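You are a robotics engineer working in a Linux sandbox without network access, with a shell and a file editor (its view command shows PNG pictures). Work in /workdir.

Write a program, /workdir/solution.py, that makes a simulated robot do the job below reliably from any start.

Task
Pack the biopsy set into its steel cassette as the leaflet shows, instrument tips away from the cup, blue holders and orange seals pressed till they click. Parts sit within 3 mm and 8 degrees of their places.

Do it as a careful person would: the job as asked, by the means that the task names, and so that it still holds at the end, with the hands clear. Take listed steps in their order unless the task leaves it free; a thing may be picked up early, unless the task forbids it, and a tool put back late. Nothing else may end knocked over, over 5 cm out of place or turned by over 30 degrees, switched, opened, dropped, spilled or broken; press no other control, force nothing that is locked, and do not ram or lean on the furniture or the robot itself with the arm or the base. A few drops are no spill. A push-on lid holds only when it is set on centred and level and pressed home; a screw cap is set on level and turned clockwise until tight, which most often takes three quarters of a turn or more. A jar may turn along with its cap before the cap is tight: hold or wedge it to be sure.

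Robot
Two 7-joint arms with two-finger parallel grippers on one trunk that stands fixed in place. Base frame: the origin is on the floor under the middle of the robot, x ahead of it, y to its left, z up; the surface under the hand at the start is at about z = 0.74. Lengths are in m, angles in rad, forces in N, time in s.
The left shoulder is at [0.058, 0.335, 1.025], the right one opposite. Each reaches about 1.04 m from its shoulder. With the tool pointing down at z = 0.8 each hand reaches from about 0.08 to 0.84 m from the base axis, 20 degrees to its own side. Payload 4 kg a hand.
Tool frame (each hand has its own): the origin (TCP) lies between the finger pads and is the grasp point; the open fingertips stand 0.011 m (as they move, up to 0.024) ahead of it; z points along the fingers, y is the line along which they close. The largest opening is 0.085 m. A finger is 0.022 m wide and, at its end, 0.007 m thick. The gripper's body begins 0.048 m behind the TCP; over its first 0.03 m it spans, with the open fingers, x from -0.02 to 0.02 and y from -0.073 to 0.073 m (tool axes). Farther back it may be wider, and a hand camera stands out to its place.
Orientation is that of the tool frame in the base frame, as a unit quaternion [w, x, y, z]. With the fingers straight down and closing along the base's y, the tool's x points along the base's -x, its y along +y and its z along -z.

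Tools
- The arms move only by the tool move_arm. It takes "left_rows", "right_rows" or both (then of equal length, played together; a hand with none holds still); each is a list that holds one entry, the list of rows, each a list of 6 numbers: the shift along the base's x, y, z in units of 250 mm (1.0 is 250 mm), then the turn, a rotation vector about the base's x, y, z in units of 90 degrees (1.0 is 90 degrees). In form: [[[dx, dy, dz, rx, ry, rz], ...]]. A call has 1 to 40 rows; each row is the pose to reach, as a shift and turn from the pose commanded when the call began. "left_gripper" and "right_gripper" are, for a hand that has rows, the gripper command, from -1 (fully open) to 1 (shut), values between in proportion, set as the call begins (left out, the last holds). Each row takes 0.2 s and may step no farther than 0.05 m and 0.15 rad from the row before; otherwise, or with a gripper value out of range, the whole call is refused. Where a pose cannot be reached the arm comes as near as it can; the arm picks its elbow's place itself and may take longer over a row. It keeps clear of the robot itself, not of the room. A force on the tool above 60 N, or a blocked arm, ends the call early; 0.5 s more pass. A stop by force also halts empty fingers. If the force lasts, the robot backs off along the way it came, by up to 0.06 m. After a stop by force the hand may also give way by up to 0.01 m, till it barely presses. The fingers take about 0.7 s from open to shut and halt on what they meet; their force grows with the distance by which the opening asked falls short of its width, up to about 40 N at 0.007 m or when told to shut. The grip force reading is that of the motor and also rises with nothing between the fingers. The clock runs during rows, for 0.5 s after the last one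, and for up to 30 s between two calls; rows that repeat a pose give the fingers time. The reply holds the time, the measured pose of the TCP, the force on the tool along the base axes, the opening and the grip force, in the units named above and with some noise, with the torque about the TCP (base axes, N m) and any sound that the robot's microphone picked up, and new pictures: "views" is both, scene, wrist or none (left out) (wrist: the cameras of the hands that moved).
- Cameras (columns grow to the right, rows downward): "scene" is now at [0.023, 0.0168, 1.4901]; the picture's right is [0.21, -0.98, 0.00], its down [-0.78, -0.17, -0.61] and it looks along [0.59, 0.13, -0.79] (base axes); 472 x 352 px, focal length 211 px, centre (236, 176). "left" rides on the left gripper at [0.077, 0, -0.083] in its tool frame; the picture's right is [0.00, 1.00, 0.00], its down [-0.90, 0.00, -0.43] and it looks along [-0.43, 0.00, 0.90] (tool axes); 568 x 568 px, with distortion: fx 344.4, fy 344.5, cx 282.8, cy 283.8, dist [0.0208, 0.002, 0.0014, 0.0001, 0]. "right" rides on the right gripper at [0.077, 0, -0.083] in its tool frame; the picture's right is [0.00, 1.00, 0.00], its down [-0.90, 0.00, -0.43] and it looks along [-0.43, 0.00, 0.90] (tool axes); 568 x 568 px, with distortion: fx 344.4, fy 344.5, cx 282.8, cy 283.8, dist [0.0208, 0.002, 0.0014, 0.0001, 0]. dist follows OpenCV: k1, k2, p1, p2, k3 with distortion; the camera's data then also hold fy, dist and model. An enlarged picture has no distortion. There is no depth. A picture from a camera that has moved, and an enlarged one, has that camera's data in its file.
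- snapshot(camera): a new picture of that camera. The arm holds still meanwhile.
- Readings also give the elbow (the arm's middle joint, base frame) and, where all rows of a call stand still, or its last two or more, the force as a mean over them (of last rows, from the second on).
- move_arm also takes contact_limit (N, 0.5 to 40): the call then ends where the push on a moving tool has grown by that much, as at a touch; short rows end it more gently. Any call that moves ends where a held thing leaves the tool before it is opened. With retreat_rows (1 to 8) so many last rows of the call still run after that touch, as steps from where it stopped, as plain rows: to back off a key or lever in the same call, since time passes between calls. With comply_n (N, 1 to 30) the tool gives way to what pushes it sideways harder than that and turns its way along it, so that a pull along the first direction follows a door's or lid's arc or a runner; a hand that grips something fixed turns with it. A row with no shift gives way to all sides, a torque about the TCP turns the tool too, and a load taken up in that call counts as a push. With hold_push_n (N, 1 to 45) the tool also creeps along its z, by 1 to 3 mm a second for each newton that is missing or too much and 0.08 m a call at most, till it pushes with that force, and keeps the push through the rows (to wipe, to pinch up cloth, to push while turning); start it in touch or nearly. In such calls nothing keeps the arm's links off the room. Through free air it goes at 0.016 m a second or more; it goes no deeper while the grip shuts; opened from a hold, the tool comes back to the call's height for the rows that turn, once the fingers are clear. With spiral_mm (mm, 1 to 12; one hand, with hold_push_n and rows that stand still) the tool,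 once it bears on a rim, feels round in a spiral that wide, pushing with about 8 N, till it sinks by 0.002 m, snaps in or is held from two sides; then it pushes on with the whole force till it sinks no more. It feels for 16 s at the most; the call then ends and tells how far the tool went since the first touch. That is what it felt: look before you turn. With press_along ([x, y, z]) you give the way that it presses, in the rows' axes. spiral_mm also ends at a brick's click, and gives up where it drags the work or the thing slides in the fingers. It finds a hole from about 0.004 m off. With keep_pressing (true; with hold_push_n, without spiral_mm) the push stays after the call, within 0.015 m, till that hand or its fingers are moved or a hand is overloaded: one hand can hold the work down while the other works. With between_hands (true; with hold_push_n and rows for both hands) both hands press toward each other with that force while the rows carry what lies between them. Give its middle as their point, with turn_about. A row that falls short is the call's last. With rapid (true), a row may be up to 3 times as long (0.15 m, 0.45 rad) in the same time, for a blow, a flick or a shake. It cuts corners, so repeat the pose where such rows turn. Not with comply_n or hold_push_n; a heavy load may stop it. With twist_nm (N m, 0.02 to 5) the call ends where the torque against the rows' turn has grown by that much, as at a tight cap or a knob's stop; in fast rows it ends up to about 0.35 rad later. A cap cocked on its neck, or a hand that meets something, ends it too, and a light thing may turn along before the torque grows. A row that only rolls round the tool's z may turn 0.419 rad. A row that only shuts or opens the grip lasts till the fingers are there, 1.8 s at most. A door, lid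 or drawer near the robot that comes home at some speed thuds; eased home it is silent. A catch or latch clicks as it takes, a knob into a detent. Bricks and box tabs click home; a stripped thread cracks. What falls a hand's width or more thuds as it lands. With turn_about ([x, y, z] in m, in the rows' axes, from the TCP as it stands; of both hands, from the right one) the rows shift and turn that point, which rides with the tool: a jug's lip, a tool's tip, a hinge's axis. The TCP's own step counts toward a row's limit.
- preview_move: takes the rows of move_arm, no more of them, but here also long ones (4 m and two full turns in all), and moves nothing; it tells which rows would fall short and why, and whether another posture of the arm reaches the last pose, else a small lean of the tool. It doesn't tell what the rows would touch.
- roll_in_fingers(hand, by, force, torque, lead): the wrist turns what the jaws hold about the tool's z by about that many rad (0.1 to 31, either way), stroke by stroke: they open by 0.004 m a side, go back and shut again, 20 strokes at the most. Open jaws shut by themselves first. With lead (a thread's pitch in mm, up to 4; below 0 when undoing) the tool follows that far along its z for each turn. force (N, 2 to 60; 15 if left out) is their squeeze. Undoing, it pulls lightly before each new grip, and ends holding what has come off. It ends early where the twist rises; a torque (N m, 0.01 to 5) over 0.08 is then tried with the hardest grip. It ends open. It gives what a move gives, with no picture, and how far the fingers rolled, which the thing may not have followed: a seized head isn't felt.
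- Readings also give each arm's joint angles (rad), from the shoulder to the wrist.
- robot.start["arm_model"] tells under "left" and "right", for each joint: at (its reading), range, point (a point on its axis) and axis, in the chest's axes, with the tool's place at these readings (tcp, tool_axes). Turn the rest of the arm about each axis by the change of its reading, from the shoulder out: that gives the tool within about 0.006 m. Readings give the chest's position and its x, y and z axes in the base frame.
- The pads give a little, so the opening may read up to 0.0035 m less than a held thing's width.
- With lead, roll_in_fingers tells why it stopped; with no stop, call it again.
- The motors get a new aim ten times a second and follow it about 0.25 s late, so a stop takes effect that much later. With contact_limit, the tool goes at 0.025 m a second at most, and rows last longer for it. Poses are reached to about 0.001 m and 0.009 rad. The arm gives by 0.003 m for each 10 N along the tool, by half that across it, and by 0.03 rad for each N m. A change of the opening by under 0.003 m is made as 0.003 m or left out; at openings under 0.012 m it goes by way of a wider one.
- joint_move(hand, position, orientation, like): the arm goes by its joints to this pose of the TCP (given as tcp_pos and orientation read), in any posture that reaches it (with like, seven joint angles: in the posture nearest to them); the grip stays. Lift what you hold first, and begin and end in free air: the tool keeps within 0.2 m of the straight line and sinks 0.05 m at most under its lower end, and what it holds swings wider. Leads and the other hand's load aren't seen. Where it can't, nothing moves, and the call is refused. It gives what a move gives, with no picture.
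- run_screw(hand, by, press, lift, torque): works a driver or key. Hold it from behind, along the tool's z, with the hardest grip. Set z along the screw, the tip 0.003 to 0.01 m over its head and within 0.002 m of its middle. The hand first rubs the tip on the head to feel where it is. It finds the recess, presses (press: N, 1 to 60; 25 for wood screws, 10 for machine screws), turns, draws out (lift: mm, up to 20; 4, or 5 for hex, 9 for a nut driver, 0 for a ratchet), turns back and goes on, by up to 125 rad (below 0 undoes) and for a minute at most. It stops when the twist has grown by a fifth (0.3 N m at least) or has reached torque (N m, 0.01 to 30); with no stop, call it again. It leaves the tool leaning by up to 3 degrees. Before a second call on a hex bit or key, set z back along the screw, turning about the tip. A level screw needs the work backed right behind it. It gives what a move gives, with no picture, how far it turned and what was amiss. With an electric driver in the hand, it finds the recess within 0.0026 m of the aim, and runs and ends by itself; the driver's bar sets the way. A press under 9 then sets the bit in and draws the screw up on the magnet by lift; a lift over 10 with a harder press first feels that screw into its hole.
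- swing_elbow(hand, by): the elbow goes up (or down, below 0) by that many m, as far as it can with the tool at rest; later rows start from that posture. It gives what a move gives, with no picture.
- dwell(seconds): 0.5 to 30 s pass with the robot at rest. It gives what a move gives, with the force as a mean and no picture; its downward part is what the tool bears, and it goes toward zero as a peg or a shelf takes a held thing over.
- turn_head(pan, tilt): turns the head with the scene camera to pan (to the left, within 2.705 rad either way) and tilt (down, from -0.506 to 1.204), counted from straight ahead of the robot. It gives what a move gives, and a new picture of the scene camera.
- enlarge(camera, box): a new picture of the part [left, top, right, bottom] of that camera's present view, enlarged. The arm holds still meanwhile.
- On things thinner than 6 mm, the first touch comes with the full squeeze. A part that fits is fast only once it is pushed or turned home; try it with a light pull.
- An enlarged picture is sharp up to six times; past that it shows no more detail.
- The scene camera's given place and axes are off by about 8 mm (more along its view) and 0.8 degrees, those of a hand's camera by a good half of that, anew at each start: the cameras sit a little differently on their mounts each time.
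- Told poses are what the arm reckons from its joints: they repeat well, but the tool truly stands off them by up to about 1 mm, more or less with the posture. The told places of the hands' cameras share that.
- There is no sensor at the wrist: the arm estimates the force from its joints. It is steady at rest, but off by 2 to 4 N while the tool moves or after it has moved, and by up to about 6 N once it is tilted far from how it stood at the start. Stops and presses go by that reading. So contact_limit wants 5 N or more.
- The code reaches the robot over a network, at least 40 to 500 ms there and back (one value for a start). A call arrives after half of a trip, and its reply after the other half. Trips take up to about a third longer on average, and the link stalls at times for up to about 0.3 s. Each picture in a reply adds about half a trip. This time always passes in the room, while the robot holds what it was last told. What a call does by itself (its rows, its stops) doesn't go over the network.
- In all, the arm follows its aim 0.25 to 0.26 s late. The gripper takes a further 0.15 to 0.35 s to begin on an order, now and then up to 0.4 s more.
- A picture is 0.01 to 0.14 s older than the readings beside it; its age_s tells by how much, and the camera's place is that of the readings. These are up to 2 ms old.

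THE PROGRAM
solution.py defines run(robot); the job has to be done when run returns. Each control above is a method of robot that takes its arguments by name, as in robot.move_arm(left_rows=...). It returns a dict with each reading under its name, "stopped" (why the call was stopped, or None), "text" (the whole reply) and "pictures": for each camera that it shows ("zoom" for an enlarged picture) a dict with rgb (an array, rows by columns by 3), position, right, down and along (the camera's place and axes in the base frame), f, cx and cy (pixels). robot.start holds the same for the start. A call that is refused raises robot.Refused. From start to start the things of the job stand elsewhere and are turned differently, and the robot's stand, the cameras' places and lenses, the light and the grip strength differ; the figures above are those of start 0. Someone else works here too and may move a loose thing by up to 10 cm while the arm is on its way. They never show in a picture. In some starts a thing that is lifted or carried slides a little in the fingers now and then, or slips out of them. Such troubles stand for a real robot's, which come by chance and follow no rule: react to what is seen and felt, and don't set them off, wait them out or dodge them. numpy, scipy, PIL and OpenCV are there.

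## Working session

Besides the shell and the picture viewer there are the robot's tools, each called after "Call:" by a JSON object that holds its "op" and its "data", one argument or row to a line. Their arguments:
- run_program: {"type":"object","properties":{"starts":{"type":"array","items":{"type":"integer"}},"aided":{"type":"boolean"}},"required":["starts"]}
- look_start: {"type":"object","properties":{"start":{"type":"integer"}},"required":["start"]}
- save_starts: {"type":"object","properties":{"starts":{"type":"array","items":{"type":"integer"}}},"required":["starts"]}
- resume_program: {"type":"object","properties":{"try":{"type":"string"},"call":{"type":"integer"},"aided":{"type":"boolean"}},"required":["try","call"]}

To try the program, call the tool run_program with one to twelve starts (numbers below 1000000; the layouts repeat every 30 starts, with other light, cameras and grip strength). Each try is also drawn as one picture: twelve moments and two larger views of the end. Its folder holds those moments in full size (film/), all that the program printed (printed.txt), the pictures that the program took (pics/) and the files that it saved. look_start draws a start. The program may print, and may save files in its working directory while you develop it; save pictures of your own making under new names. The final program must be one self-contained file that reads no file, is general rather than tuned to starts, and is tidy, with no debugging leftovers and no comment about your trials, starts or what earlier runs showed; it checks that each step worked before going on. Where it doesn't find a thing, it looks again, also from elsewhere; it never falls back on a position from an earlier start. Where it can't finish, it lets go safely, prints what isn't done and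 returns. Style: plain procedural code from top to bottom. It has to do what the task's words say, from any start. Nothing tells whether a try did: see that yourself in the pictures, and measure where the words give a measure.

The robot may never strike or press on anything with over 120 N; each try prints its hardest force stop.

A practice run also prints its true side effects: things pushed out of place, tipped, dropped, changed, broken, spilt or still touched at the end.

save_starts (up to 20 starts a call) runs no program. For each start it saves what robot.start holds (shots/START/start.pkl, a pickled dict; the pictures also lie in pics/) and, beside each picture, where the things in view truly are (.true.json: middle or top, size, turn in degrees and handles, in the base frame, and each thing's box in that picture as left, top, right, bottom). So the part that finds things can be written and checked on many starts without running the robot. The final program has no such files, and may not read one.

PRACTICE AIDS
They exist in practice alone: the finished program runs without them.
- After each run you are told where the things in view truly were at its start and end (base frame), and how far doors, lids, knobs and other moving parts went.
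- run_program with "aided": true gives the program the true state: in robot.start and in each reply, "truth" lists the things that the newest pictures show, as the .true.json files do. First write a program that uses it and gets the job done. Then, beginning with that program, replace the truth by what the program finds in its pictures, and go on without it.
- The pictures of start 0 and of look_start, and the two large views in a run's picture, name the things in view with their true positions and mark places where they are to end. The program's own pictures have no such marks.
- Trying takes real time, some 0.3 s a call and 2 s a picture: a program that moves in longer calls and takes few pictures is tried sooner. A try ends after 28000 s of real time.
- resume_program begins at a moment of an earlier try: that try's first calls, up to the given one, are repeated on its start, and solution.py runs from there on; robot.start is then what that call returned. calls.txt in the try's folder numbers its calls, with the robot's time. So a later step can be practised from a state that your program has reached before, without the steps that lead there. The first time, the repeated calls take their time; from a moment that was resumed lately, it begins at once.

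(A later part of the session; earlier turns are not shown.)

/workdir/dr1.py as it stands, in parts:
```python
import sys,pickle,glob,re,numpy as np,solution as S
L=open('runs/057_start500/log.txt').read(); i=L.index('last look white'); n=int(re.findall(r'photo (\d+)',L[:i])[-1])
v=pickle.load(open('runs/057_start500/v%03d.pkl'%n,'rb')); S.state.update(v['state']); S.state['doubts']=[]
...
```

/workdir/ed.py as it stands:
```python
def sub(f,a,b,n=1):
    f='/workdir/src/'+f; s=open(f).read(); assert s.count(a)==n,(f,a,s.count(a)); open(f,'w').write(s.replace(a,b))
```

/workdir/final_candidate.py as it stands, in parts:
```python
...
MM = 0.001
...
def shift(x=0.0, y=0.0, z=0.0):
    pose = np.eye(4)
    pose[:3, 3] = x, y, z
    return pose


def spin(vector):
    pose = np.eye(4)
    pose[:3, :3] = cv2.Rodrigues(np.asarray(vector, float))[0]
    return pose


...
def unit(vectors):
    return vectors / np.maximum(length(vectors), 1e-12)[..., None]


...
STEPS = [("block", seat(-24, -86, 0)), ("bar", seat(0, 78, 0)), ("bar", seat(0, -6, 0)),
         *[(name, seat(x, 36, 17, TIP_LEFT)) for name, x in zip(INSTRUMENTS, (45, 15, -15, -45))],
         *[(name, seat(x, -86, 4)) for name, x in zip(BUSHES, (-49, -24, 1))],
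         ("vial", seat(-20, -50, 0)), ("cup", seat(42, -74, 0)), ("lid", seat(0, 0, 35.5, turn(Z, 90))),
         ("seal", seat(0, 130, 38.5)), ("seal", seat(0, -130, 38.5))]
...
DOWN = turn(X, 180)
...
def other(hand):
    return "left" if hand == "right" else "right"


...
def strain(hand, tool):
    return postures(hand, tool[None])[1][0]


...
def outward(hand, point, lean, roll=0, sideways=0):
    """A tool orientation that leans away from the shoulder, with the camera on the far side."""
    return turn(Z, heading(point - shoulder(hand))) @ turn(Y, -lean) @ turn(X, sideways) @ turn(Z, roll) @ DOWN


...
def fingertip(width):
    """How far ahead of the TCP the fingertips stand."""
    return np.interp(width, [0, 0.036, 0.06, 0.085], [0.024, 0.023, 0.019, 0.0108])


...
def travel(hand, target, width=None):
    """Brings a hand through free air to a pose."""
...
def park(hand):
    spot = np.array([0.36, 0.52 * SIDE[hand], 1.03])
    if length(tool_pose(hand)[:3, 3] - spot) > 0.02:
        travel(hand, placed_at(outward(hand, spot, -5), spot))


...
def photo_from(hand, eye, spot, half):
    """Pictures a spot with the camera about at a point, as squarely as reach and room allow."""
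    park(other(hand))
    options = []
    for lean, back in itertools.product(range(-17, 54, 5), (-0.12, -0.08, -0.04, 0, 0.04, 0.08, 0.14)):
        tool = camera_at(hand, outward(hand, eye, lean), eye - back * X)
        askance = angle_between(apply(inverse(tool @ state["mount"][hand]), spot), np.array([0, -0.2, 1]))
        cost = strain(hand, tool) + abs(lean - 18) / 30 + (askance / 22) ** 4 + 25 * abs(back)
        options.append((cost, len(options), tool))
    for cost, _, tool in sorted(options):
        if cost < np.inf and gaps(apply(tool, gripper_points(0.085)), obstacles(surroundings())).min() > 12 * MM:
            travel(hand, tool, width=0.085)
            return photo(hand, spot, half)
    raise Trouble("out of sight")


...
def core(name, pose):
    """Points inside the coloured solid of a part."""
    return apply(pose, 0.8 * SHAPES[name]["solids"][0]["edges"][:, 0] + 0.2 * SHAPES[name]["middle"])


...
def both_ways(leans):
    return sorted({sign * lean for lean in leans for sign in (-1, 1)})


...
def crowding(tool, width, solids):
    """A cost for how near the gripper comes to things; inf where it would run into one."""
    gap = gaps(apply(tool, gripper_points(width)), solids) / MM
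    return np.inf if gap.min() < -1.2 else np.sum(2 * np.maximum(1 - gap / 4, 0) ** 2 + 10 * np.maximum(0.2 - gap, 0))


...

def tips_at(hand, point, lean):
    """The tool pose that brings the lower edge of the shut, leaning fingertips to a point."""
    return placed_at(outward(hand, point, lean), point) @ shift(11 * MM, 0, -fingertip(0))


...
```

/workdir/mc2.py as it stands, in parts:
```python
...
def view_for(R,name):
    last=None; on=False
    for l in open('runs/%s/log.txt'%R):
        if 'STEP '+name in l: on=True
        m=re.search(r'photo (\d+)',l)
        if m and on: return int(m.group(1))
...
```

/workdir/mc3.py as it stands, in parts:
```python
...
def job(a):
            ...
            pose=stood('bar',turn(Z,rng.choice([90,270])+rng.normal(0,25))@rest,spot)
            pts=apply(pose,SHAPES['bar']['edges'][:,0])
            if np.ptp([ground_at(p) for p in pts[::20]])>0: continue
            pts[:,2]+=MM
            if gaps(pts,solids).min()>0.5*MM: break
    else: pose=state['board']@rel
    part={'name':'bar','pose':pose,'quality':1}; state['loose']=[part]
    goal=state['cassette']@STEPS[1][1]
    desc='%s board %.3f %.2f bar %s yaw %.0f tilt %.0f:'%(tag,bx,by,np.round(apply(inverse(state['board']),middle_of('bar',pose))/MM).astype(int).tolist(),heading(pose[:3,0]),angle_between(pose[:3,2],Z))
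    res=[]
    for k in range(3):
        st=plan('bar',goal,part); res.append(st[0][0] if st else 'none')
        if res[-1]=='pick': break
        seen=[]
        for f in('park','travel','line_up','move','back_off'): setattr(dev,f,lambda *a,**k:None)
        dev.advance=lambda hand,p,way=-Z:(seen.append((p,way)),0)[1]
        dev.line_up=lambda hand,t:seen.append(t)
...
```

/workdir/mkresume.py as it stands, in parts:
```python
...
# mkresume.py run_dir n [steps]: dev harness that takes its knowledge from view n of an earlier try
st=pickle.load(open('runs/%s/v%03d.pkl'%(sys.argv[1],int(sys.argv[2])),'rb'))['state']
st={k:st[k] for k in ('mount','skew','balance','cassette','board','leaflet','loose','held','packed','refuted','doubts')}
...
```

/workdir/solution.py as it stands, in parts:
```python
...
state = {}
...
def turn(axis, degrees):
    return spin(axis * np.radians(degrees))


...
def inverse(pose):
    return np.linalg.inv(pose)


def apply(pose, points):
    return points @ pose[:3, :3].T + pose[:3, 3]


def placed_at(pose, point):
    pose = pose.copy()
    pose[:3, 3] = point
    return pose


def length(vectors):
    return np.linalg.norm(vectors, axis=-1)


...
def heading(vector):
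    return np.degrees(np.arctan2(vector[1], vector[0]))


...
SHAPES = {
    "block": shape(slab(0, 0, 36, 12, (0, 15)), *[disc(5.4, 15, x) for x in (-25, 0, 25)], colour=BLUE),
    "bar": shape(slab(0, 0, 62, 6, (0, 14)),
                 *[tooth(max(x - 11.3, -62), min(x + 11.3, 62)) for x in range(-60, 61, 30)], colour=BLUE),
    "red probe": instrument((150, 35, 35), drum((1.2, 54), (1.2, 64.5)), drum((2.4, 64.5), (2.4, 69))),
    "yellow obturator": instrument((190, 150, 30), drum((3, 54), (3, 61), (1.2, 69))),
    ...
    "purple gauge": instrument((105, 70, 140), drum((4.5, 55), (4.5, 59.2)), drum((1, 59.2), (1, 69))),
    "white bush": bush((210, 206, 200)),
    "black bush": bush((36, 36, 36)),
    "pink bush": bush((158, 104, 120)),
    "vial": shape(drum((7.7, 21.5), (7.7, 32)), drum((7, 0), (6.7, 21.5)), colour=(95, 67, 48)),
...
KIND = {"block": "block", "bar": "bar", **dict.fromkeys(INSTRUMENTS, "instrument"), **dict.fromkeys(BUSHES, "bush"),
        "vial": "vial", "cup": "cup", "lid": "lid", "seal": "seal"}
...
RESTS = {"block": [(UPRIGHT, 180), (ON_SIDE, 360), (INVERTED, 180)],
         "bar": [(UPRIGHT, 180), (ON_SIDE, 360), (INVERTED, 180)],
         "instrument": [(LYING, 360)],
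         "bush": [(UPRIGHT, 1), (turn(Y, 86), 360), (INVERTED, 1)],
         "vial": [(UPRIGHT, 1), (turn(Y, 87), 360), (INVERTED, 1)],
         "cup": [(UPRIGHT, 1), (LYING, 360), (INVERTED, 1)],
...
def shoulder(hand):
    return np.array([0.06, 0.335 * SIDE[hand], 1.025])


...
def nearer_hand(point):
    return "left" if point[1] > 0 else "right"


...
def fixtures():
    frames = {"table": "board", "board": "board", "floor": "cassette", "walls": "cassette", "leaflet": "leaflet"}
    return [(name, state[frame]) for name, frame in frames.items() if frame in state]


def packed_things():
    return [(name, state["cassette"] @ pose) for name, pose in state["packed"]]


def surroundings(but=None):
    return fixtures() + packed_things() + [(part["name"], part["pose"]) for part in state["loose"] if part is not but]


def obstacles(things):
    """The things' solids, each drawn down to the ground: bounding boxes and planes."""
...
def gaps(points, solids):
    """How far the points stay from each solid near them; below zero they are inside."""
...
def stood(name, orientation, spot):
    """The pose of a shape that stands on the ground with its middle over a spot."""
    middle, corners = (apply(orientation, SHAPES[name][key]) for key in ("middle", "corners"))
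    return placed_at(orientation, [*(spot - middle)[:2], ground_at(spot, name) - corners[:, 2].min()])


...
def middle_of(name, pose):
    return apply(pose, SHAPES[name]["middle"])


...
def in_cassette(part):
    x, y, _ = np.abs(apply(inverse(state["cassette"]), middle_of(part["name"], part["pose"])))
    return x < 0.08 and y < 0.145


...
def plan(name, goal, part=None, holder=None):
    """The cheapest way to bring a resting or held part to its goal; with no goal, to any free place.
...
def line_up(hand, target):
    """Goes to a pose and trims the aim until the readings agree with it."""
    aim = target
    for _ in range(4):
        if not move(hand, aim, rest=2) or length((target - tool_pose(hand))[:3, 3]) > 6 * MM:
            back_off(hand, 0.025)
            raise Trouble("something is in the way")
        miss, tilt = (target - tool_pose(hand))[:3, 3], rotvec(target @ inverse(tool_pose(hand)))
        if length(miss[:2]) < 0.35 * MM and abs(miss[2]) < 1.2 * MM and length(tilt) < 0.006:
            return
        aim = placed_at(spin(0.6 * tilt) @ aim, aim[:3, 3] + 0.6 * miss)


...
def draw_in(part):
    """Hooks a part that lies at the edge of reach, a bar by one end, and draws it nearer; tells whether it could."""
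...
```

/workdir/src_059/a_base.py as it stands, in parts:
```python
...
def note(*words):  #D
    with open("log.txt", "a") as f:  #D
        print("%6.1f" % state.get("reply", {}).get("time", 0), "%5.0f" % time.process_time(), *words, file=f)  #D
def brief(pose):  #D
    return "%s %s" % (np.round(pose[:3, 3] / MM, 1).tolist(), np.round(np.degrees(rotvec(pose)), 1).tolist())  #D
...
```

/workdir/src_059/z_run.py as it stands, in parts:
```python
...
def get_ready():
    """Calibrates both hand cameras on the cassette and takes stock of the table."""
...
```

```bash
cd /workdir && nproc && ls -d runs/*_start11 runs/*_start521 runs/05[78]* && for d in runs/*_start11 runs/*_start521; do ls $d/*.pkl 2>/dev/null | tail -1; done; cat src/e_see.py | sed -n '/^def ground_at/,/^def detect/p' | head -120
```

```text
2
runs/022_start11
runs/023_start11
runs/024_start11
runs/025_start11
runs/055_start521
runs/057_start500
runs/057_start501
runs/057_start503
runs/057_start504
runs/057_start505
runs/057_start506
runs/057_start507
runs/057_start508
runs/057_start522
runs/057_start524
runs/057_start526
runs/057_start527
runs/058_start500
runs/058_start530
runs/058_start539
runs/058_start550
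runs/058_start554
runs/058_start555
runs/058_start560
runs/058_start590
runs/022_start11/v053.pkl
runs/023_start11/v164.pkl
runs/024_start11/v152.pkl
runs/025_start11/v190.pkl
def ground_at(point, name=None):
    """The height at which a part rests there: on its stand, the cassette's rim or floor, the board or the table."""
    x, y, _ = apply(inverse(state["board"]), point) / MM
    if name in INSTRUMENTS and abs(x + 74) < 15 and abs(y - 221) < 60:
        level = 17.7
    elif name == "lid" and abs(x + 83) < 40 and abs(y) < 40:
        level = 16
    elif abs(x - 80) < 70 and abs(y) < 115:
        level = 47.5 if name == "lid" else 12
    else:
        level = 8 if abs(x) < 170 and abs(y) < 290 else 0
    return state["board"][2, 3] + level * MM


def stood(name, orientation, spot):
    """The pose of a shape that stands on the ground with its middle over a spot."""
    middle, corners = (apply(orientation, SHAPES[name][key]) for key in ("middle", "corners"))
    return placed_at(orientation, [*(spot - middle)[:2], ground_at(spot, name) - corners[:, 2].min()])


def stood_in_line(view, name, orientation, pixel):
    """The same, with its middle on the ray through a pixel."""
    pose = stood(name, orientation, cast(view, pixel, state["board"][2, 3] + 15 * MM)[0])
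    return stood(name, orientation, cast(view, pixel, apply(pose, SHAPES[name]["middle"])[2])[0])


def raised(view, name, pose, rise):
    """A pose moved along the line of sight until it is higher by so much."""
    ray = view["camera"][:3, 3] - middle_of(name, pose)
    return shift(*ray / ray[2] * rise) @ pose


def edge_field(view, plane, half, pixel):
    """The strength and direction of the edges on a plane, as two channels of the doubled angle."""
    image = np.log(cv2.GaussianBlur(rectify(view, view["rgb"], plane, half, pixel), (0, 0), 0.7) + 25)
    slope = (cv2.Sobel(image, cv2.CV_32F, 1, 0) + 1j * cv2.Sobel(image, cv2.CV_32F, 0, 1)) / 8
    field = (slope ** 2).sum(axis=2) / ((np.abs(slope) ** 2).sum(axis=2) + 0.025 ** 2)
    return np.float32(np.dstack([field.real, field.imag]))


def scan(view, name, pixel, orientations, reach):
    """Slides a shape's outline about a pixel in each orientation. Returns scores and poses, best first."""
    level = shift(*cast(view, pixel, state["board"][2, 3] + 8 * MM)[0])
    cell = np.clip(SHAPES[name]["size"] / 110, 0.7 * MM, 2 * MM)
    radius, leeway = int((0.62 * SHAPES[name]["size"] + 16 * MM) / cell), int(reach / cell)
    field = edge_field(view, level, (radius + leeway) * cell, cell)
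    results = []
    for orientation in orientations:
        points, directions = outline(view, name, stood_in_line(view, name, orientation, pixel))
        a, b = ((cast(view, project(view, p), level[2, 3]) - level[:3, 3]) / cell
                for p in (points, points + MM * directions))
        doubled = 2 * np.arctan2((b - a)[:, 1], (b - a)[:, 0])
        cells = np.clip(a[:, :2].round().astype(int) + radius, 0, 2 * radius)
        kernel = np.zeros((2 * radius + 1, 2 * radius + 1, 2), np.float32)
        np.add.at(kernel, (cells[:, 1], cells[:, 0]), -np.c_[np.cos(doubled), np.sin(doubled)] / len(points))
        _, score, _, (u, v) = cv2.minMaxLoc(cv2.matchTemplate(field, kernel, cv2.TM_CCORR))
        spot = apply(level, np.array([u - leeway, v - leeway, 0]) * cell)
        results.append((score, stood_in_line(view, name, orientation, project(view, spot))))
    return sorted(results, key=lambda result: -result[0])


def coloured_spots(view, name):
    """The pixels at which a part's colour gathers in a patch of about its size."""
    middle = cast(view, [len(view["rgb"]) / 2] * 2, state["board"][2, 3] + 15 * MM)[0]
    scale = pixel_size(view, middle)
    small = cv2.resize(view["rgb"], None, fx=0.5, fy=0.5, interpolation=cv2.INTER_AREA)
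    like = likeness(small, SHAPES[name]["colour"])
    sigma = np.ptp(SHAPES[name]["solids"][0]["corners"], axis=0).max() / 4 / (2 * scale)
    gathered = cv2.GaussianBlur(like, (0, 0), sigma) - cv2.GaussianBlur(like, (0, 0), 2.5 * sigma)
    peaks = (gathered >= cv2.dilate(gathered, np.ones((2 * int(1.5 * sigma) + 3,) * 2))) & (gathered > 0.025)
    pixels = (np.argwhere(peaks)[np.argsort(-gathered[peaks]), ::-1] * 2 + 0.5).reshape(-1, 2)
    spots = cast(view, pixels, middle[2])
    along = apply(inverse(state["board"]), spots)[:, 0]
    covers = screens() if name in GREY else [("leaflet", state["leaflet"])]
    on_table = (along > -0.215) & (along < 0.37) & in_sight(view, spots, covers)
    return pixels[on_table][:14 if name in GREY else 6]


def middle_of(name, pose):
    return apply(pose, SHAPES[name]["middle"])


def core(name, pose):
    """Points inside the coloured solid of a part."""
    return apply(pose, 0.8 * SHAPES[name]["solids"][0]["edges"][:, 0] + 0.2 * SHAPES[name]["middle"])


def overlap(first, second):
    """Whether two things, each a name and a pose, claim the same room."""
    gap = cKDTree(core(*first)).query(core(*second))[0].min()
    return gap < 2.5 * MM or length(middle_of(*first) - middle_of(*second)) < 11 * MM


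def possible(name, pose, solids):
    """Whether a part could be there: on the table, and inside no fixture and no packed part."""
    upper = core(name, pose)
    upper = upper[upper[:, 2] >= np.percentile(upper[:, 2], 75)]
    return (apply(inverse(state["board"]), middle_of(name, pose))[0] > -0.212 and gaps(upper, solids).min() > -0.5 * MM
            and not any(overlap((name, pose), thing) for thing in packed_things() if thing[0] == name))


def screens():
    return [thing for thing in fixtures() if thing[0] in ("walls", "leaflet")]


def fit_loose(views, name, pose):
    """Fits a part. A wrong colour counts against the fit, and so does a pose that other things mimic easily."""
    tilt = 7 if name in ("bar", "block") else 4
    pose, quality = refine(views, name, pose, (5, 5, 3, tilt, tilt, 5), screens=screens())
    quality *= min(1, 0.4 + max(colour_match(view, name, pose) for view in views))
    part = {"name": name, "pose": pose, "quality": quality}
    lying_cup = name == "cup" and pose[2, 2] < 0.5 and (len(views) == 1 or in_cassette(part))
    if lying_cup or (name != "bar" and pose[2, 2] < -0.7):
        part["quality"] *= 0.8
    return part


def guess_poses(view, name, any_way_up):
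    """Level poses on the ground in which a part would explain a patch of its colour, the likeliest first."""
    size = SHAPES[name]["size"]
```

```bash
cd /workdir && cat > map1.py <<'E'
import sys,pickle,glob,re,time,numpy as np,importlib.util
sp=importlib.util.spec_from_file_location('S',sys.argv[1]); S=importlib.util.module_from_spec(sp); sp.loader.exec_module(S)
S.note=lambda *a:None
for f in ('park','line_up','move','back_off','travel'): setattr(S,f,lambda *a,**k:None)
last={}
def adv(h,p,way=None,**k):
    if way is not None: last['way']=way
    return 0
S.advance=adv
def load(run,step):
    L=open('runs/%s/log.txt'%run).read(); i=L.index('STEP '+step); n=int(re.findall(r'photo (\d+)',L[i:])[0])
    return pickle.load(open('runs/%s/v%03d.pkl'%(run,n),'rb'))['state']
def outcome(name,pose,seat):
    part={'name':name,'pose':pose,'quality':1}; S.state['loose']=others+[part]; out=''
    for k in range(4):
        st=S.plan(name,S.state['cassette']@seat,part)
        if st and st[0][0]=='pick': return out+'pick'
        P=part['pose']
        if not S.draw_in(part): break
        out+='draw '
        sol=S.obstacles(S.surroundings(but=part)); Q=P
        for d in np.arange(0.002,0.048,0.002):
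            R=S.stood(name,S.placed_at(P,0),S.middle_of(name,P)+d*last['way'])
            if R[2,3]>P[2,3]+1e-3 or not free(name,R,sol): break
            Q=R
        part['pose']=Q
    return out+('pinch' if st else 'NONE')
def free(name,pose,sol):
    p=S.apply(pose,S.SHAPES[name]['edges'][:,0]); p=p[p[:,2]>p[:,2].min()+0.001]
    return S.gaps(p,sol).min()>-0.0002
runs=[r[5:] for r in sorted(glob.glob('runs/057_start*'))]
rng=np.random.default_rng(int(sys.argv[2])); t0=time.time()
only=set(map(int,sys.argv[4].split(','))) if len(sys.argv)>4 else None
for i in range(int(sys.argv[3])):
    run=runs[rng.integers(len(runs))]; name=['seal','white bush','pink bush','vial','seal','cup'][rng.integers(6)]
    st=load(run,name); S.state.clear(); S.state.update(st); S.state['doubts']=[]; S.state['held']={}
    mine=[p for p in st['loose'] if p['name']==name]
    if not mine: continue
    me=max(mine,key=lambda p:p['quality']); others=[p for p in st['loose'] if p is not me]
    seat=[s for n,s in S.STEPS if n==name][-1]
    a=S.middle_of(name,me['pose']); b=(st['cassette']@seat)[:3,3]
    sol=S.obstacles(S.fixtures()+S.packed_things()+[(p['name'],p['pose']) for p in others])
    while True:
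        u=rng.random()**2; spot=a+(b-a)*u+np.r_[rng.normal(0,0.06,2),0]
        pose=S.stood(name,S.turn(S.Z,rng.random()*360)@S.RESTS[S.KIND[name]][1][0],spot)
        if not S.in_cassette({'name':name,'pose':pose}) and free(name,pose,sol): break
    if only and i not in only: continue
    rel=S.apply(S.inverse(st['board']),spot)*1e3; lf=S.apply(S.inverse(st['leaflet']@S.inverse(S.LEAFLET_SLANT)),spot)*1e3
    print(i,run[-3:],name,'at',spot[:2].round(3),'board',rel[:2].round(),'leaflet',lf[:2].round(),'yaw %.0f'%S.heading(pose[:3,2]),'reach %.2f'%S.length((spot-S.shoulder(S.nearer_hand(spot)))[:2]),'=>',outcome(name,pose,seat),flush=True)
print('time',time.time()-t0)
E
cp solution.py /tmp/s59.py; export OMP_NUM_THREADS=1 OPENBLAS_NUM_THREADS=1; (timeout 560 python3 map1.py /tmp/s59.py 1 250 > /tmp/m1.txt 2>&1 &  timeout 560 python3 map1.py /tmp/s59.py 2 250 > /tmp/m2.txt 2>&1; wait); cat /tmp/m1.txt /tmp/m2.txt | sed 's/.*=> //' | sort | uniq -c; grep -h -v -E '=> (draw )*pick' /tmp/m1.txt /tmp/m2.txt
```

```text
      1 NONE
      2 draw pick
    495 pick
      2 pinch
      1 time 286.8343698978424
      1 time 295.06511640548706
153 500 white bush at [ 0.702 -0.254] board [  66. -205.] leaflet [-136. -264.] yaw 4 reach 0.65 => NONE
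186 527 white bush at [ 0.584 -0.189] board [  48. -188.] leaflet [-184. -130.] yaw -139 reach 0.54 => pinch
time 295.06511640548706
65 505 white bush at [ 0.638 -0.26 ] board [  54. -209.] leaflet [-187. -153.] yaw 50 reach 0.58 => pinch
time 286.8343698978424
```

```bash
cd /workdir && sed -i 's/rng.normal(0,0.06,2)/rng.normal(0,0.11,2)/' map1.py; export OMP_NUM_THREADS=1 OPENBLAS_NUM_THREADS=1; (timeout 570 python3 map1.py /tmp/s59.py 3 330 > /tmp/m1.txt 2>&1 &  timeout 570 python3 map1.py /tmp/s59.py 4 330 > /tmp/m2.txt 2>&1; wait); cat /tmp/m1.txt /tmp/m2.txt | sed 's/.*=> //' | sort | uniq -c; grep -h -v -E '=> pick' /tmp/m1.txt /tmp/m2.txt
```

```text
      7 NONE
      1 draw pick
    649 pick
      3 pinch
      1 time 367.071515083313
      1 time 371.15413665771484
33 507 pink bush at [ 0.985 -0.242] board [ 352. -241.] leaflet [ 159. -259.] yaw 85 reach 0.93 => NONE
184 503 pink bush at [ 0.637 -0.104] board [  52. -155.] leaflet [-182. -142.] yaw -70 reach 0.62 => pinch
212 526 seal at [ 0.793 -0.043] board [208. -93.] leaflet [ -9. -90.] yaw -9 reach 0.79 => pinch
325 524 white bush at [ 0.523 -0.213] board [ -13. -263.] leaflet [-220. -252.] yaw -126 reach 0.48 => NONE
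time 367.071515083313
2 500 white bush at [ 0.787 -0.274] board [ 152. -225.] leaflet [ -51. -284.] yaw 171 reach 0.73 => draw pick
30 504 seal at [ 0.531 -0.041] board [ -5. -41.] leaflet [-200.  -87.] yaw 51 reach 0.55 => NONE
97 507 pink bush at [ 0.813 -0.022] board [179. -21.] leaflet [-25. -48.] yaw -97 reach 0.82 => NONE
130 526 seal at [ 0.799 -0.171] board [ 214. -221.] leaflet [  -2. -219.] yaw 36 reach 0.76 => pinch
138 501 seal at [ 0.816 -0.124] board [181. -75.] leaflet [-57. -28.] yaw -121 reach 0.78 => NONE
203 524 cup at [ 0.858 -0.194] board [ 323. -244.] leaflet [ 116. -241.] yaw -175 reach 0.81 => NONE
292 500 seal at [0.821 0.029] board [186.  78.] leaflet [-19.  20.] yaw -123 reach 0.82 => NONE
time 371.15413665771484
```

```bash
cd /workdir && cat > e1.py <<'E'
from ed import sub
s=open('src/h_hand.py').read()
i=s.index('def tips_at'); j=s.index('    park(other(hand))\n    travel(hand, shift(z=0.035) @ path[0]')
new='''def tips_at(hand, point, lean, swing=0):
    """The tool pose that brings the lower edge of the shut, leaning fingertips to a point."""
    return placed_at(turn(Z, swing) @ outward(hand, point, lean), point) @ shift(11 * MM, 0, -fingertip(0))


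def raking_stroke(hand, part, way):
    """Tool poses that draw a part along a way, a bar by one end; none where the part or the hand has no room."""
    name, middle = part["name"], middle_of(part["name"], part["pose"])
    others, everything = obstacles(surroundings(but=part)), obstacles(surroundings())
    if any(gaps(core(name, part["pose"]) + travelled * way, others).min() < -MM for travelled in (0.015, 0.03)):
        return []
    aside, inward = np.cross(way, Z), unit(shoulder(hand) - middle)
    ends = both_ways((0.03, 0.05) if name == "bar" else (0, 7 * MM))
    for swing in (0, 20, -20, 40, -40):
        options = []
        for end, lean in itertools.product(ends, (12, 20, 28, 36, 44, 52)):
            hook = tips_at(hand, middle + end * aside - 3 * MM * Z, lean, swing)
            path = [shift(*travelled * way) @ hook for travelled in np.arange(-0.04, 0.07, 0.02)]
            cost = strain(hand, path[0]) + crowding(path[0], 0, everything)
            if cost + strain(hand, path[4]) < np.inf:
                purchase = 2 * abs(end) + end * aside @ inward if name == "bar" else -abs(end)
                options.append((cost + max(crowding(tool, 0, others) for tool in path) + lean / 15 - 60 * purchase, path))
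        cost, path = min(options, key=lambda option: option[0], default=(np.inf, []))
        if cost < np.inf:
            note("rake %.1f" % cost, heading(way), swing, brief(path[0] @ DOWN))  #D
            return path
    return []


def draw_in(part):
    """Rakes a part that lies at the edge of reach nearer, or else aside into the open; tells whether it could."""
    middle, is_bar = middle_of(part["name"], part["pose"]), part["name"] == "bar"
    hand = nearer_hand(middle)
    inward = (shoulder(hand) - middle) * [1, 1, 0]
    if is_bar:
        inward -= (inward @ part["pose"][:3, 0]) * part["pose"][:3, 0]
    if length(inward) < 0.62 or (abs(part["pose"][2, 2]) > 0.5 and not is_bar):
        return False
    for veer in [0] if is_bar else sorted(range(-105, 106, 15), key=abs):
        way = turn(Z, heading(inward) + veer)[:3, 0]
        path = raking_stroke(hand, part, way)
        if path:
            break
    else:
        return False
'''
open('src/h_hand.py','w').write(s[:i]+new+s[j:])
E
python3 e1.py && ./build.sh && cp solution.py /tmp/s60.py && cp final_candidate.py solution.py && sed -i "s/^S.note=lambda \*a:None/S.note=lambda *a: print('   ',*a) if str(a[0]).startswith('rake') else None/" map1.py && export OMP_NUM_THREADS=1 OPENBLAS_NUM_THREADS=1; (timeout 570 python3 map1.py /tmp/s60.py 3 330 33,184,212,325 > /tmp/m1b.txt 2>&1 &  timeout 570 python3 map1.py /tmp/s60.py 4 330 2,30,97,130,138,203,292 > /tmp/m2b.txt 2>&1; wait); cat /tmp/m1b.txt /tmp/m2b.txt
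```

```text
1932 solution.py
33 507 pink bush at [ 0.985 -0.242] board [ 352. -241.] leaflet [ 159. -259.] yaw 85 reach 0.93 => NONE
    rake 27.3 -173.16804641620828 -20 [679.9, -105.9, 778.6] [0.2, -20.0, 1.2]
184 503 pink bush at [ 0.637 -0.104] board [  52. -155.] leaflet [-182. -142.] yaw -70 reach 0.62 => draw pick
    rake 56.4 -98.26993027239149 20 [790.7, -3.3, 772.6] [10.3, -26.7, 41.1]
212 526 seal at [ 0.793 -0.043] board [208. -93.] leaflet [ -9. -90.] yaw -9 reach 0.79 => draw pick
325 524 white bush at [ 0.523 -0.213] board [ -13. -263.] leaflet [-220. -252.] yaw -126 reach 0.48 => NONE
time 14.850582599639893
    rake 1.8 -175.2249001125785 0 [828.8, -263.7, 778.1] [0.9, -20.0, 5.3]
2 500 white bush at [ 0.787 -0.274] board [ 152. -225.] leaflet [ -51. -284.] yaw 171 reach 0.73 => draw pick
30 504 seal at [ 0.531 -0.041] board [ -5. -41.] leaflet [-200.  -87.] yaw 51 reach 0.55 => NONE
97 507 pink bush at [ 0.813 -0.022] board [179. -21.] leaflet [-25. -48.] yaw -97 reach 0.82 => NONE
    rake 15.9 132.48493988230507 20 [818.7, -205.6, 771.2] [12.5, -42.8, 30.9]
130 526 seal at [ 0.799 -0.171] board [ 214. -221.] leaflet [  -2. -219.] yaw 36 reach 0.76 => draw pick
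    rake 2.4 -89.40027723833148 0 [824.7, -83.3, 772.9] [2.7, -19.9, 15.3]
138 501 seal at [ 0.816 -0.124] board [181. -75.] leaflet [-57. -28.] yaw -121 reach 0.78 => draw pick
    rake 22.6 -169.96035487398154 20 [887.1, -192.8, 778.3] [13.6, -50.8, 27.9]
    rake 3.1 -169.96035487398154 20 [849.0, -204.2, 780.7] [9.3, -35.2, 28.5]
203 524 cup at [ 0.858 -0.194] board [ 323. -244.] leaflet [ 116. -241.] yaw -175 reach 0.81 => draw draw pick
    rake 8.7 83.10361620246803 20 [814.6, -10.5, 772.2] [-0.5, -28.0, -1.9]
    rake 7.7 101.25028688207613 20 [825.9, 34.2, 772.2] [0.2, -28.0, 1.0]
292 500 seal at [0.821 0.029] board [186.  78.] leaflet [-19.  20.] yaw -123 reach 0.82 => draw draw pick
time 25.288021087646484
```

```bash
cd /workdir && cat > e1.py <<'E'
s=open('src/h_hand.py').read()
i=s.index('def raking_stroke'); j=s.index('    park(other(hand))\n    travel(hand, shift(z=0.035) @ path[0]')
new='''def raking_stroke(hand, part, inward):
    """The way and the tool poses of the best stroke that draws a part on, a bar by one end; None if there is none."""
    name, middle = part["name"], middle_of(part["name"], part["pose"])
    others, everything = obstacles(surroundings(but=part)), obstacles(surroundings())
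    veers, ends = ([0], (0.03, 0.05)) if name == "bar" else (range(0, 120, 15), (0, 7 * MM))
    least, best = np.inf, None
    for veer in sorted(both_ways(veers), key=abs):
        way, aside = turn(Z, heading(inward) + veer)[:3, :2].T
        if any(gaps(core(name, part["pose"]) + travelled * way, others).min() < -MM for travelled in (0.015, 0.03)):
            continue
        for swing, end, lean in itertools.product((0, 20, -20, 40, -40), both_ways(ends), range(12, 53, 8)):
            hook = tips_at(hand, middle + end * aside - 3 * MM * Z, lean, swing)
            path = [shift(*travelled * way) @ hook for travelled in np.arange(-0.04, 0.07, 0.02)]
            purchase = 2 * abs(end) + end * aside @ unit(shoulder(hand) - middle) if name == "bar" else -abs(end)
            cost = (lean + abs(veer) + abs(swing)) / 15 - 60 * purchase
            if cost < least:
                cost += max(strain(hand, path[0]), strain(hand, path[4])) + crowding(path[0], 0, everything)
            if cost < least:
                cost += max(crowding(tool, 0, others) for tool in path)
            if cost < least:
                least, best = cost, (way, path)
    if best: note("rake %.1f" % least, heading(best[0]), brief(best[1][0] @ DOWN))  #D
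    return best


def draw_in(part):
    """Rakes a part that lies at the edge of reach nearer, or else aside into the open; tells whether it could."""
    middle, is_bar = middle_of(part["name"], part["pose"]), part["name"] == "bar"
    hand = nearer_hand(middle)
    inward = (shoulder(hand) - middle) * [1, 1, 0]
    if is_bar:
        inward -= (inward @ part["pose"][:3, 0]) * part["pose"][:3, 0]
    stroke = length(inward) > 0.62 and (is_bar or abs(part["pose"][2, 2]) < 0.5) and raking_stroke(hand, part, inward)
    if not stroke:
        return False
    way, path = stroke
'''
open('src/h_hand.py','w').write(s[:i]+new+s[j:])
E
python3 e1.py && ./build.sh && cp solution.py /tmp/s60.py && cp final_candidate.py solution.py && export OMP_NUM_THREADS=1 OPENBLAS_NUM_THREADS=1; (timeout 570 python3 map1.py /tmp/s60.py 3 330 33,184,212,325 > /tmp/m1b.txt 2>&1 &  timeout 570 python3 map1.py /tmp/s60.py 4 330 2,30,97,130,138,203,292 > /tmp/m2b.txt 2>&1; wait); cat /tmp/m1b.txt /tmp/m2b.txt; grep -l "draw in" runs/0[45]*/log.txt; sed -n '/^def draw_in/,$p' src/h_hand.py
```

```text
1928 solution.py
33 507 pink bush at [ 0.985 -0.242] board [ 352. -241.] leaflet [ 159. -259.] yaw 85 reach 0.93 => NONE
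    rake 5.1 171.83195358379174 [677.8, -115.6, 778.6] [3.7, -19.8, 21.1]
184 503 pink bush at [ 0.637 -0.104] board [  52. -155.] leaflet [-182. -142.] yaw -70 reach 0.62 => draw pick
    rake 12.2 -98.26993027239149 [791.1, -3.6, 772.6] [15.1, -25.2, 60.7]
212 526 seal at [ 0.793 -0.043] board [208. -93.] leaflet [ -9. -90.] yaw -9 reach 0.79 => draw pick
325 524 white bush at [ 0.523 -0.213] board [ -13. -263.] leaflet [-220. -252.] yaw -126 reach 0.48 => NONE
time 16.205368757247925
    rake 1.8 -175.2249001125785 [828.8, -263.7, 778.1] [0.9, -20.0, 5.3]
2 500 white bush at [ 0.787 -0.274] board [ 152. -225.] leaflet [ -51. -284.] yaw 171 reach 0.73 => draw pick
30 504 seal at [ 0.531 -0.041] board [ -5. -41.] leaflet [-200.  -87.] yaw 51 reach 0.55 => NONE
97 507 pink bush at [ 0.813 -0.022] board [179. -21.] leaflet [-25. -48.] yaw -97 reach 0.82 => NONE
    rake 21.5 132.48493988230507 [818.7, -205.6, 771.2] [12.5, -42.8, 30.9]
130 526 seal at [ 0.799 -0.171] board [ 214. -221.] leaflet [  -2. -219.] yaw 36 reach 0.76 => draw pick
    rake 7.4 -89.40027723833148 [824.7, -83.3, 772.9] [2.7, -19.9, 15.3]
138 501 seal at [ 0.816 -0.124] board [181. -75.] leaflet [-57. -28.] yaw -121 reach 0.78 => draw pick
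    rake 8.9 175.03964512601848 [889.6, -213.4, 778.3] [22.4, -48.6, 46.0]
    rake 6.5 -169.07008750669868 [847.4, -195.8, 779.7] [19.3, -41.1, 47.8]
203 524 cup at [ 0.858 -0.194] board [ 323. -244.] leaflet [ 116. -241.] yaw -175 reach 0.81 => draw draw pick
    rake 15.0 83.10361620246803 [814.6, -10.5, 772.2] [-0.5, -28.0, -1.9]
    rake 13.1 101.25028688207613 [825.9, 34.2, 772.2] [0.2, -28.0, 1.0]
292 500 seal at [0.821 0.029] board [186.  78.] leaflet [-19.  20.] yaw -123 reach 0.82 => draw draw pick
time 28.041324138641357
runs/053_start29/log.txt
runs/054_start34/log.txt
runs/054_start56/log.txt
runs/054_start59/log.txt
runs/054_start89/log.txt
runs/058_start500/log.txt
runs/058_start539/log.txt
def draw_in(part):
    """Rakes a part that lies at the edge of reach nearer, or else aside into the open; tells whether it could."""
    middle, is_bar = middle_of(part["name"], part["pose"]), part["name"] == "bar"
    hand = nearer_hand(middle)
    inward = (shoulder(hand) - middle) * [1, 1, 0]
    if is_bar:
        inward -= (inward @ part["pose"][:3, 0]) * part["pose"][:3, 0]
    stroke = length(inward) > 0.62 and (is_bar or abs(part["pose"][2, 2]) < 0.5) and raking_stroke(hand, part, inward)
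    if not stroke:
        return False
    way, path = stroke
    park(other(hand))
    travel(hand, shift(z=0.035) @ path[0], width=0)
    line_up(hand, shift(z=0.025) @ path[0])
    if advance(hand, path[0][:3, 3]) < 2.5 * MM:
        advance(hand, path[4][:3, 3], way, touch=12)
    move(hand, shift(*-0.01 * way) @ state["aim"][hand])
    back_off(hand, 0.045)
    part["pose"], part["leeway"] = shift(*0.02 * way) @ part["pose"], 0.05
    return True
```

```bash
cd /workdir && cmp solution.py final_candidate.py; cat > rk1.py <<'E'
import sys,pickle,glob,re,time,numpy as np,importlib.util
def mod(p):
    sp=importlib.util.spec_from_file_location('S',p); S=importlib.util.module_from_spec(sp); sp.loader.exec_module(S)
    S.note=lambda *a:None
    for f in ('park','line_up','move','back_off'): setattr(S,f,lambda *a,**k:None)
    S.travel=lambda h,t,**k:print('   travel',np.round(t[:3,3]*1e3),np.round(t[:3,2],2),end=' ')
    S.advance=lambda h,p,*a,**k:print('adv',np.round(p*1e3),end=' ') or 0
    return S
A,B=mod('/tmp/s59.py'),mod('/tmp/s60.py')
for f in sorted(glob.glob('runs/05*/log.txt')):
    L=open(f).read()
    for m in re.finditer('draw in',L):
        n=int(re.findall(r'photo (\d+)',L[:m.start()])[-1])
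        name=re.findall(r'examine (\D+) \d',L[:m.start()])[-1]
        p,r=re.findall(r'settled (\[.*?\]) (\[.*?\])',L[:m.start()])[-1]
        print(f,name,p,L[m.start():m.start()+70].split('\n')[0])
        for S in (A,B):
            try: v=pickle.load(open(f.replace('log.txt','v%03d.pkl'%n),'rb'))
            except Exception as e: print(e); continue
            S.state.clear(); S.state.update(v['state'])
            pose=S.shift(*np.array(eval(p))/1e3)@S.spin(np.radians(eval(r)))
            part={'name':name,'pose':pose,'quality':1}
            S.state['loose']=[q for q in S.state['loose'] if not (q['name']==name and S.length(S.middle_of(name,q['pose'])-S.middle_of(name,pose))<0.05)]+[part]
            t=time.time(); print(S.draw_in(part),'%.1fs'%(time.time()-t))
E
python3 rk1.py
```

```text
runs/053_start29/log.txt bar [840.5, 257.4, 745.8] draw in -3.7 [893.3, 299.3, 769.2] [-0.5, -28.0, -2.1]
   travel [893. 299. 804.] [ 0.47 -0.02 -0.88] adv [893. 299. 769.] adv [814. 312. 769.] True 0.1s
   travel [893. 299. 804.] [ 0.47 -0.02 -0.88] adv [893. 299. 769.] adv [814. 312. 769.] True 0.0s
runs/053_start29/log.txt bar [913.0, 297.0, 745.5] draw in -2.4 [953.3, 344.8, 767.5] [0.3, -44.0, 0.7]
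   travel [953. 345. 802.] [ 0.69  0.01 -0.72] adv [953. 345. 767.] adv [873. 348. 767.] True 0.1s
   travel [957. 345. 803.] [ 0.59  0.01 -0.81] adv [957. 345. 768.] adv [877. 348. 768.] True 0.1s
runs/053_start29/log.txt bar [905.2, 294.1, 745.5] draw in -3.7 [936.9, 351.9, 768.2] [0.2, -36.0, 0.6]
   travel [937. 352. 803.] [ 0.59  0.01 -0.81] adv [937. 352. 768.] adv [858. 337. 768.] True 0.1s
   travel [937. 352. 803.] [ 0.59  0.01 -0.81] adv [937. 352. 768.] adv [858. 337. 768.] True 0.0s
runs/053_start29/log.txt bar [888.3, 287.5, 745.5] draw in -5.3 [899.4, 355.0, 768.7] [-0.0, -28.0, -0.1]
   travel [899. 355. 804.] [ 0.47 -0.   -0.88] adv [899. 355. 769.] adv [832. 312. 769.] True 0.1s
   travel [899. 355. 804.] [ 0.47 -0.   -0.88] adv [899. 355. 769.] adv [832. 312. 769.] True 0.0s
runs/054_start34/log.txt bar [793.7, 416.8, 746.4] draw in -6.6 [798.5, 357.2, 769.2] [0.4, -12.0, 3.6]
False 0.0s
False 0.0s
runs/054_start56/log.txt bar [747.5, 265.3, 745.3] draw in -6.8 [761.3, 333.2, 768.1] [-0.2, -12.0, -2.2]
False 0.0s
False 0.0s
runs/054_start59/log.txt bar [830.4, 256.4, 745.9] draw in -4.0 [878.1, 304.3, 769.3] [-0.5, -28.0, -2.1]
   travel [878. 304. 804.] [ 0.47 -0.02 -0.88] adv [878. 304. 769.] adv [798. 308. 769.] True 0.1s
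False 0.0s
runs/054_start89/log.txt bar [830.7, 257.5, 745.7] draw in -4.0 [878.4, 305.4, 769.0] [-0.5, -28.0, -2.0]
   travel [878. 305. 804.] [ 0.47 -0.02 -0.88] adv [878. 305. 769.] adv [798. 309. 769.] True 0.1s
False 0.0s
runs/058_start500/log.txt white bush [778.5, -343.2, 745.3] draw in 1.3 [821.2, -367.4, 770.2] [-0.4, -20.0, -2.4]
   travel [ 821. -367.  805.] [ 0.34 -0.01 -0.94] adv [ 821. -367.  770.] adv [ 741. -364.  770.] True 0.1s
   travel [ 821. -367.  805.] [ 0.34 -0.01 -0.94] adv [ 821. -367.  770.] adv [ 741. -364.  770.] True 0.1s
runs/058_start539/log.txt bar [830.6, 256.8, 745.8] draw in -4.1 [878.3, 304.6, 769.1] [-0.5, -28.0, -2.1]
   travel [878. 305. 804.] [ 0.47 -0.02 -0.88] adv [878. 305. 769.] adv [798. 308. 769.] True 0.1s
False 0.0s
```

```bash
cd /workdir && cat > e1.py <<'E'
from ed import sub
sub('h_hand.py','''        if any(gaps(core(name, part["pose"]) + travelled * way, others).min() < -MM for travelled in (0.015, 0.03)):
''','''        if veer and any(gaps(core(name, part["pose"]) + far * way, others).min() < -MM for far in (0.015, 0.03)):
''')
E
python3 e1.py && ./build.sh && cp solution.py /tmp/s60.py && python3 rk1.py | tail -12; grep -v '#D$' solution.py | awk 'length>120'
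```

```text
1928 solution.py
runs/054_start59/log.txt bar [830.4, 256.4, 745.9] draw in -4.0 [878.1, 304.3, 769.3] [-0.5, -28.0, -2.1]
   travel [878. 304. 804.] [ 0.47 -0.02 -0.88] adv [878. 304. 769.] adv [798. 308. 769.] True 0.1s
   travel [878. 304. 804.] [ 0.47 -0.02 -0.88] adv [878. 304. 769.] adv [798. 308. 769.] True 0.0s
runs/054_start89/log.txt bar [830.7, 257.5, 745.7] draw in -4.0 [878.4, 305.4, 769.0] [-0.5, -28.0, -2.0]
   travel [878. 305. 804.] [ 0.47 -0.02 -0.88] adv [878. 305. 769.] adv [798. 309. 769.] True 0.1s
   travel [878. 305. 804.] [ 0.47 -0.02 -0.88] adv [878. 305. 769.] adv [798. 309. 769.] True 0.0s
runs/058_start500/log.txt white bush [778.5, -343.2, 745.3] draw in 1.3 [821.2, -367.4, 770.2] [-0.4, -20.0, -2.4]
   travel [ 821. -367.  805.] [ 0.34 -0.01 -0.94] adv [ 821. -367.  770.] adv [ 741. -364.  770.] True 0.1s
   travel [ 821. -367.  805.] [ 0.34 -0.01 -0.94] adv [ 821. -367.  770.] adv [ 741. -364.  770.] True 0.1s
runs/058_start539/log.txt bar [830.6, 256.8, 745.8] draw in -4.1 [878.3, 304.6, 769.1] [-0.5, -28.0, -2.1]
   travel [878. 305. 804.] [ 0.47 -0.02 -0.88] adv [878. 305. 769.] adv [798. 308. 769.] True 0.1s
   travel [878. 305. 804.] [ 0.47 -0.02 -0.88] adv [878. 305. 769.] adv [798. 308. 769.] True 0.0s
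```

```bash
cd /workdir && cat src/z_run.py > src/t_ready.py && cat >> src/t_ready.py <<'E'


def run(robot):
    state.update(robot=robot, reply=robot.start, lens=robot.start["pictures"], clicks=0,
                 held={}, loose=[], packed=[], refuted=[], doubts=[])
    get_ready()
    pickle.dump({"state": {k: v for k, v in state.items() if k not in ("robot", "reply", "lens")}}, open("v999.pkl", "wb"))
    raise SystemExit("development harness only")
E
./build.sh t_ready.py
```

```text
1936 solution.py
```

Call:
{"op": "run_program", "data": {
  "starts": [611],
  "aided": true
}}

```text
start 611: the program crashed; ended at 155 s after 79 calls; force stops 0; side effects: none; picture: runs/060_start611/film.png
truly, at the start (base frame, m): ball probe middle [0.518, 0.204, 0.765], turned 180.0 degrees; blunt obturator middle [0.518, 0.272, 0.765], turned 180.0 degrees; tissue tamper middle [0.518, 0.17, 0.765], turned 180.0 degrees; depth gauge middle [0.517, 0.239, 0.765], turned -180.0 degrees; white guide bush middle [0.699, -0.296, 0.754], turned -116.0 degrees; black guide bush middle [0.655, -0.307, 0.746], turned -13.0 degrees; pink guide bush middle [0.705, -0.171, 0.762], turned -41.0 degrees; small steel cup middle [0.581, -0.271, 0.762], turned -2.0 degrees; steam indicator vial middle [0.48, -0.323, 0.756], turned 107.0 degrees; cassette lid middle [0.502, 0.0, 0.766], turned -90.0 degrees; notched silicone bar middle [0.576, 0.394, 0.746], turned 118.0 degrees; notched silicone bar middle [0.393, 0.131, 0.746], turned -2.0 degrees; silicone guide block middle [0.695, -0.255, 0.755], turned -90.0 degrees; tamper seal middle [0.663, -0.33, 0.748], turned 91.0 degrees; tamper seal middle [0.792, -0.224, 0.748], turned -4.0 degrees; biopsy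 set board middle [0.585, 0.0, 0.755], turned -90.0 degrees
truly, at the end (base frame, m): ball probe middle [0.518, 0.204, 0.765], turned 180.0 degrees; blunt obturator middle [0.518, 0.272, 0.765], turned 180.0 degrees; tissue tamper middle [0.518, 0.17, 0.765], turned 180.0 degrees; depth gauge middle [0.517, 0.239, 0.765], turned -180.0 degrees; black guide bush middle [0.655, -0.307, 0.746], turned -13.0 degrees; pink guide bush middle [0.705, -0.171, 0.762], turned -41.0 degrees; small steel cup middle [0.581, -0.271, 0.762], turned -2.0 degrees; steam indicator vial middle [0.48, -0.323, 0.756], turned 107.0 degrees; cassette lid middle [0.502, 0.0, 0.766], turned -90.0 degrees; notched silicone bar middle [0.576, 0.394, 0.746], turned 118.0 degrees; notched silicone bar middle [0.393, 0.131, 0.746], turned -2.0 degrees; silicone guide block middle [0.695, -0.255, 0.755], turned -90.0 degrees; biopsy set board middle [0.585, 0.0, 0.755], turned -90.0 degrees; instrument cassette middle [0.665, 0.0, 0.775], turned -90.0 degrees
development harness only
```

```bash
cd /workdir && ./build.sh >/dev/null && python3 - <<'E'
import pickle,numpy as np,solution as S
v=pickle.load(open('runs/060_start611/v999.pkl','rb')); st=v['state']; S.state.update(st)
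st['packed']=S.STEPS[:-1]
st['loose']=[{'name':'seal','pose':S.stood('seal',S.turn(S.Z,180)@S.LYING,np.array([0.915,-0.184,0])),'quality':1}]
pickle.dump(v,open('runs/060_start611/v998.pkl','wb'))
E
python3 mkresume.py 060_start611 998 && ./build.sh t_resume.py; grep leaflet runs/060_start611/log.txt
```

```text
1936 solution.py
 154.3    14 leaflet [210.9, 56.6, 0.0] [-0.0, 0.0, -1.0]
```

Call:
{"op": "resume_program", "data": {
  "try": "059_start611",
  "call": 858,
  "aided": true
}}

```text
start 611: the program ran to its end; ended at 1895 s after 97 calls; force stops 0; side effects: none; picture: runs/061_start611/film.png
truly, at the start (base frame, m): ball probe middle [0.518, 0.204, 0.765], turned 180.0 degrees; blunt obturator middle [0.518, 0.272, 0.765], turned 180.0 degrees; tissue tamper middle [0.518, 0.17, 0.765], turned 180.0 degrees; depth gauge middle [0.517, 0.239, 0.765], turned -180.0 degrees; white guide bush middle [0.699, -0.296, 0.754], turned -116.0 degrees; black guide bush middle [0.655, -0.307, 0.746], turned -13.0 degrees; pink guide bush middle [0.705, -0.171, 0.762], turned -41.0 degrees; small steel cup middle [0.581, -0.271, 0.762], turned -2.0 degrees; steam indicator vial middle [0.48, -0.323, 0.756], turned 107.0 degrees; cassette lid middle [0.502, 0.0, 0.766], turned -90.0 degrees; notched silicone bar middle [0.576, 0.394, 0.746], turned 118.0 degrees; notched silicone bar middle [0.393, 0.131, 0.746], turned -2.0 degrees; silicone guide block middle [0.695, -0.255, 0.755], turned -90.0 degrees; tamper seal middle [0.663, -0.33, 0.748], turned 91.0 degrees; tamper seal middle [0.792, -0.224, 0.748], turned -4.0 degrees; biopsy set board middle [0.585, 0.0, 0.755], turned -90.0 degrees
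truly, at the end (base frame, m): ball probe middle [0.619, 0.044, 0.769], turned -90.0 degrees; blunt obturator middle [0.65, 0.042, 0.769], turned -90.0 degrees; tissue tamper middle [0.68, 0.043, 0.769], turned -90.0 degrees; depth gauge middle [0.709, 0.043, 0.769], turned -90.0 degrees; white guide bush middle [0.615, -0.086, 0.771], turned -112.0 degrees; black guide bush middle [0.64, -0.086, 0.771], turned 38.0 degrees; pink guide bush middle [0.665, -0.086, 0.771], turned -52.0 degrees; small steel cup middle [0.706, -0.074, 0.766], turned -48.0 degrees; steam indicator vial middle [0.644, -0.05, 0.768], turned 48.0 degrees; cassette lid middle [0.665, -0.001, 0.798], turned -90.0 degrees; notched silicone bar middle [0.664, -0.006, 0.764], turned 90.0 degrees; notched silicone bar middle [0.665, 0.078, 0.764], turned 90.0 degrees; silicone guide block middle [0.64, -0.086, 0.76], turned -90.0 degrees; tamper seal middle [0.664, -0.13, 0.8], turned -150.0 degrees
The set is packed and sealed.
```

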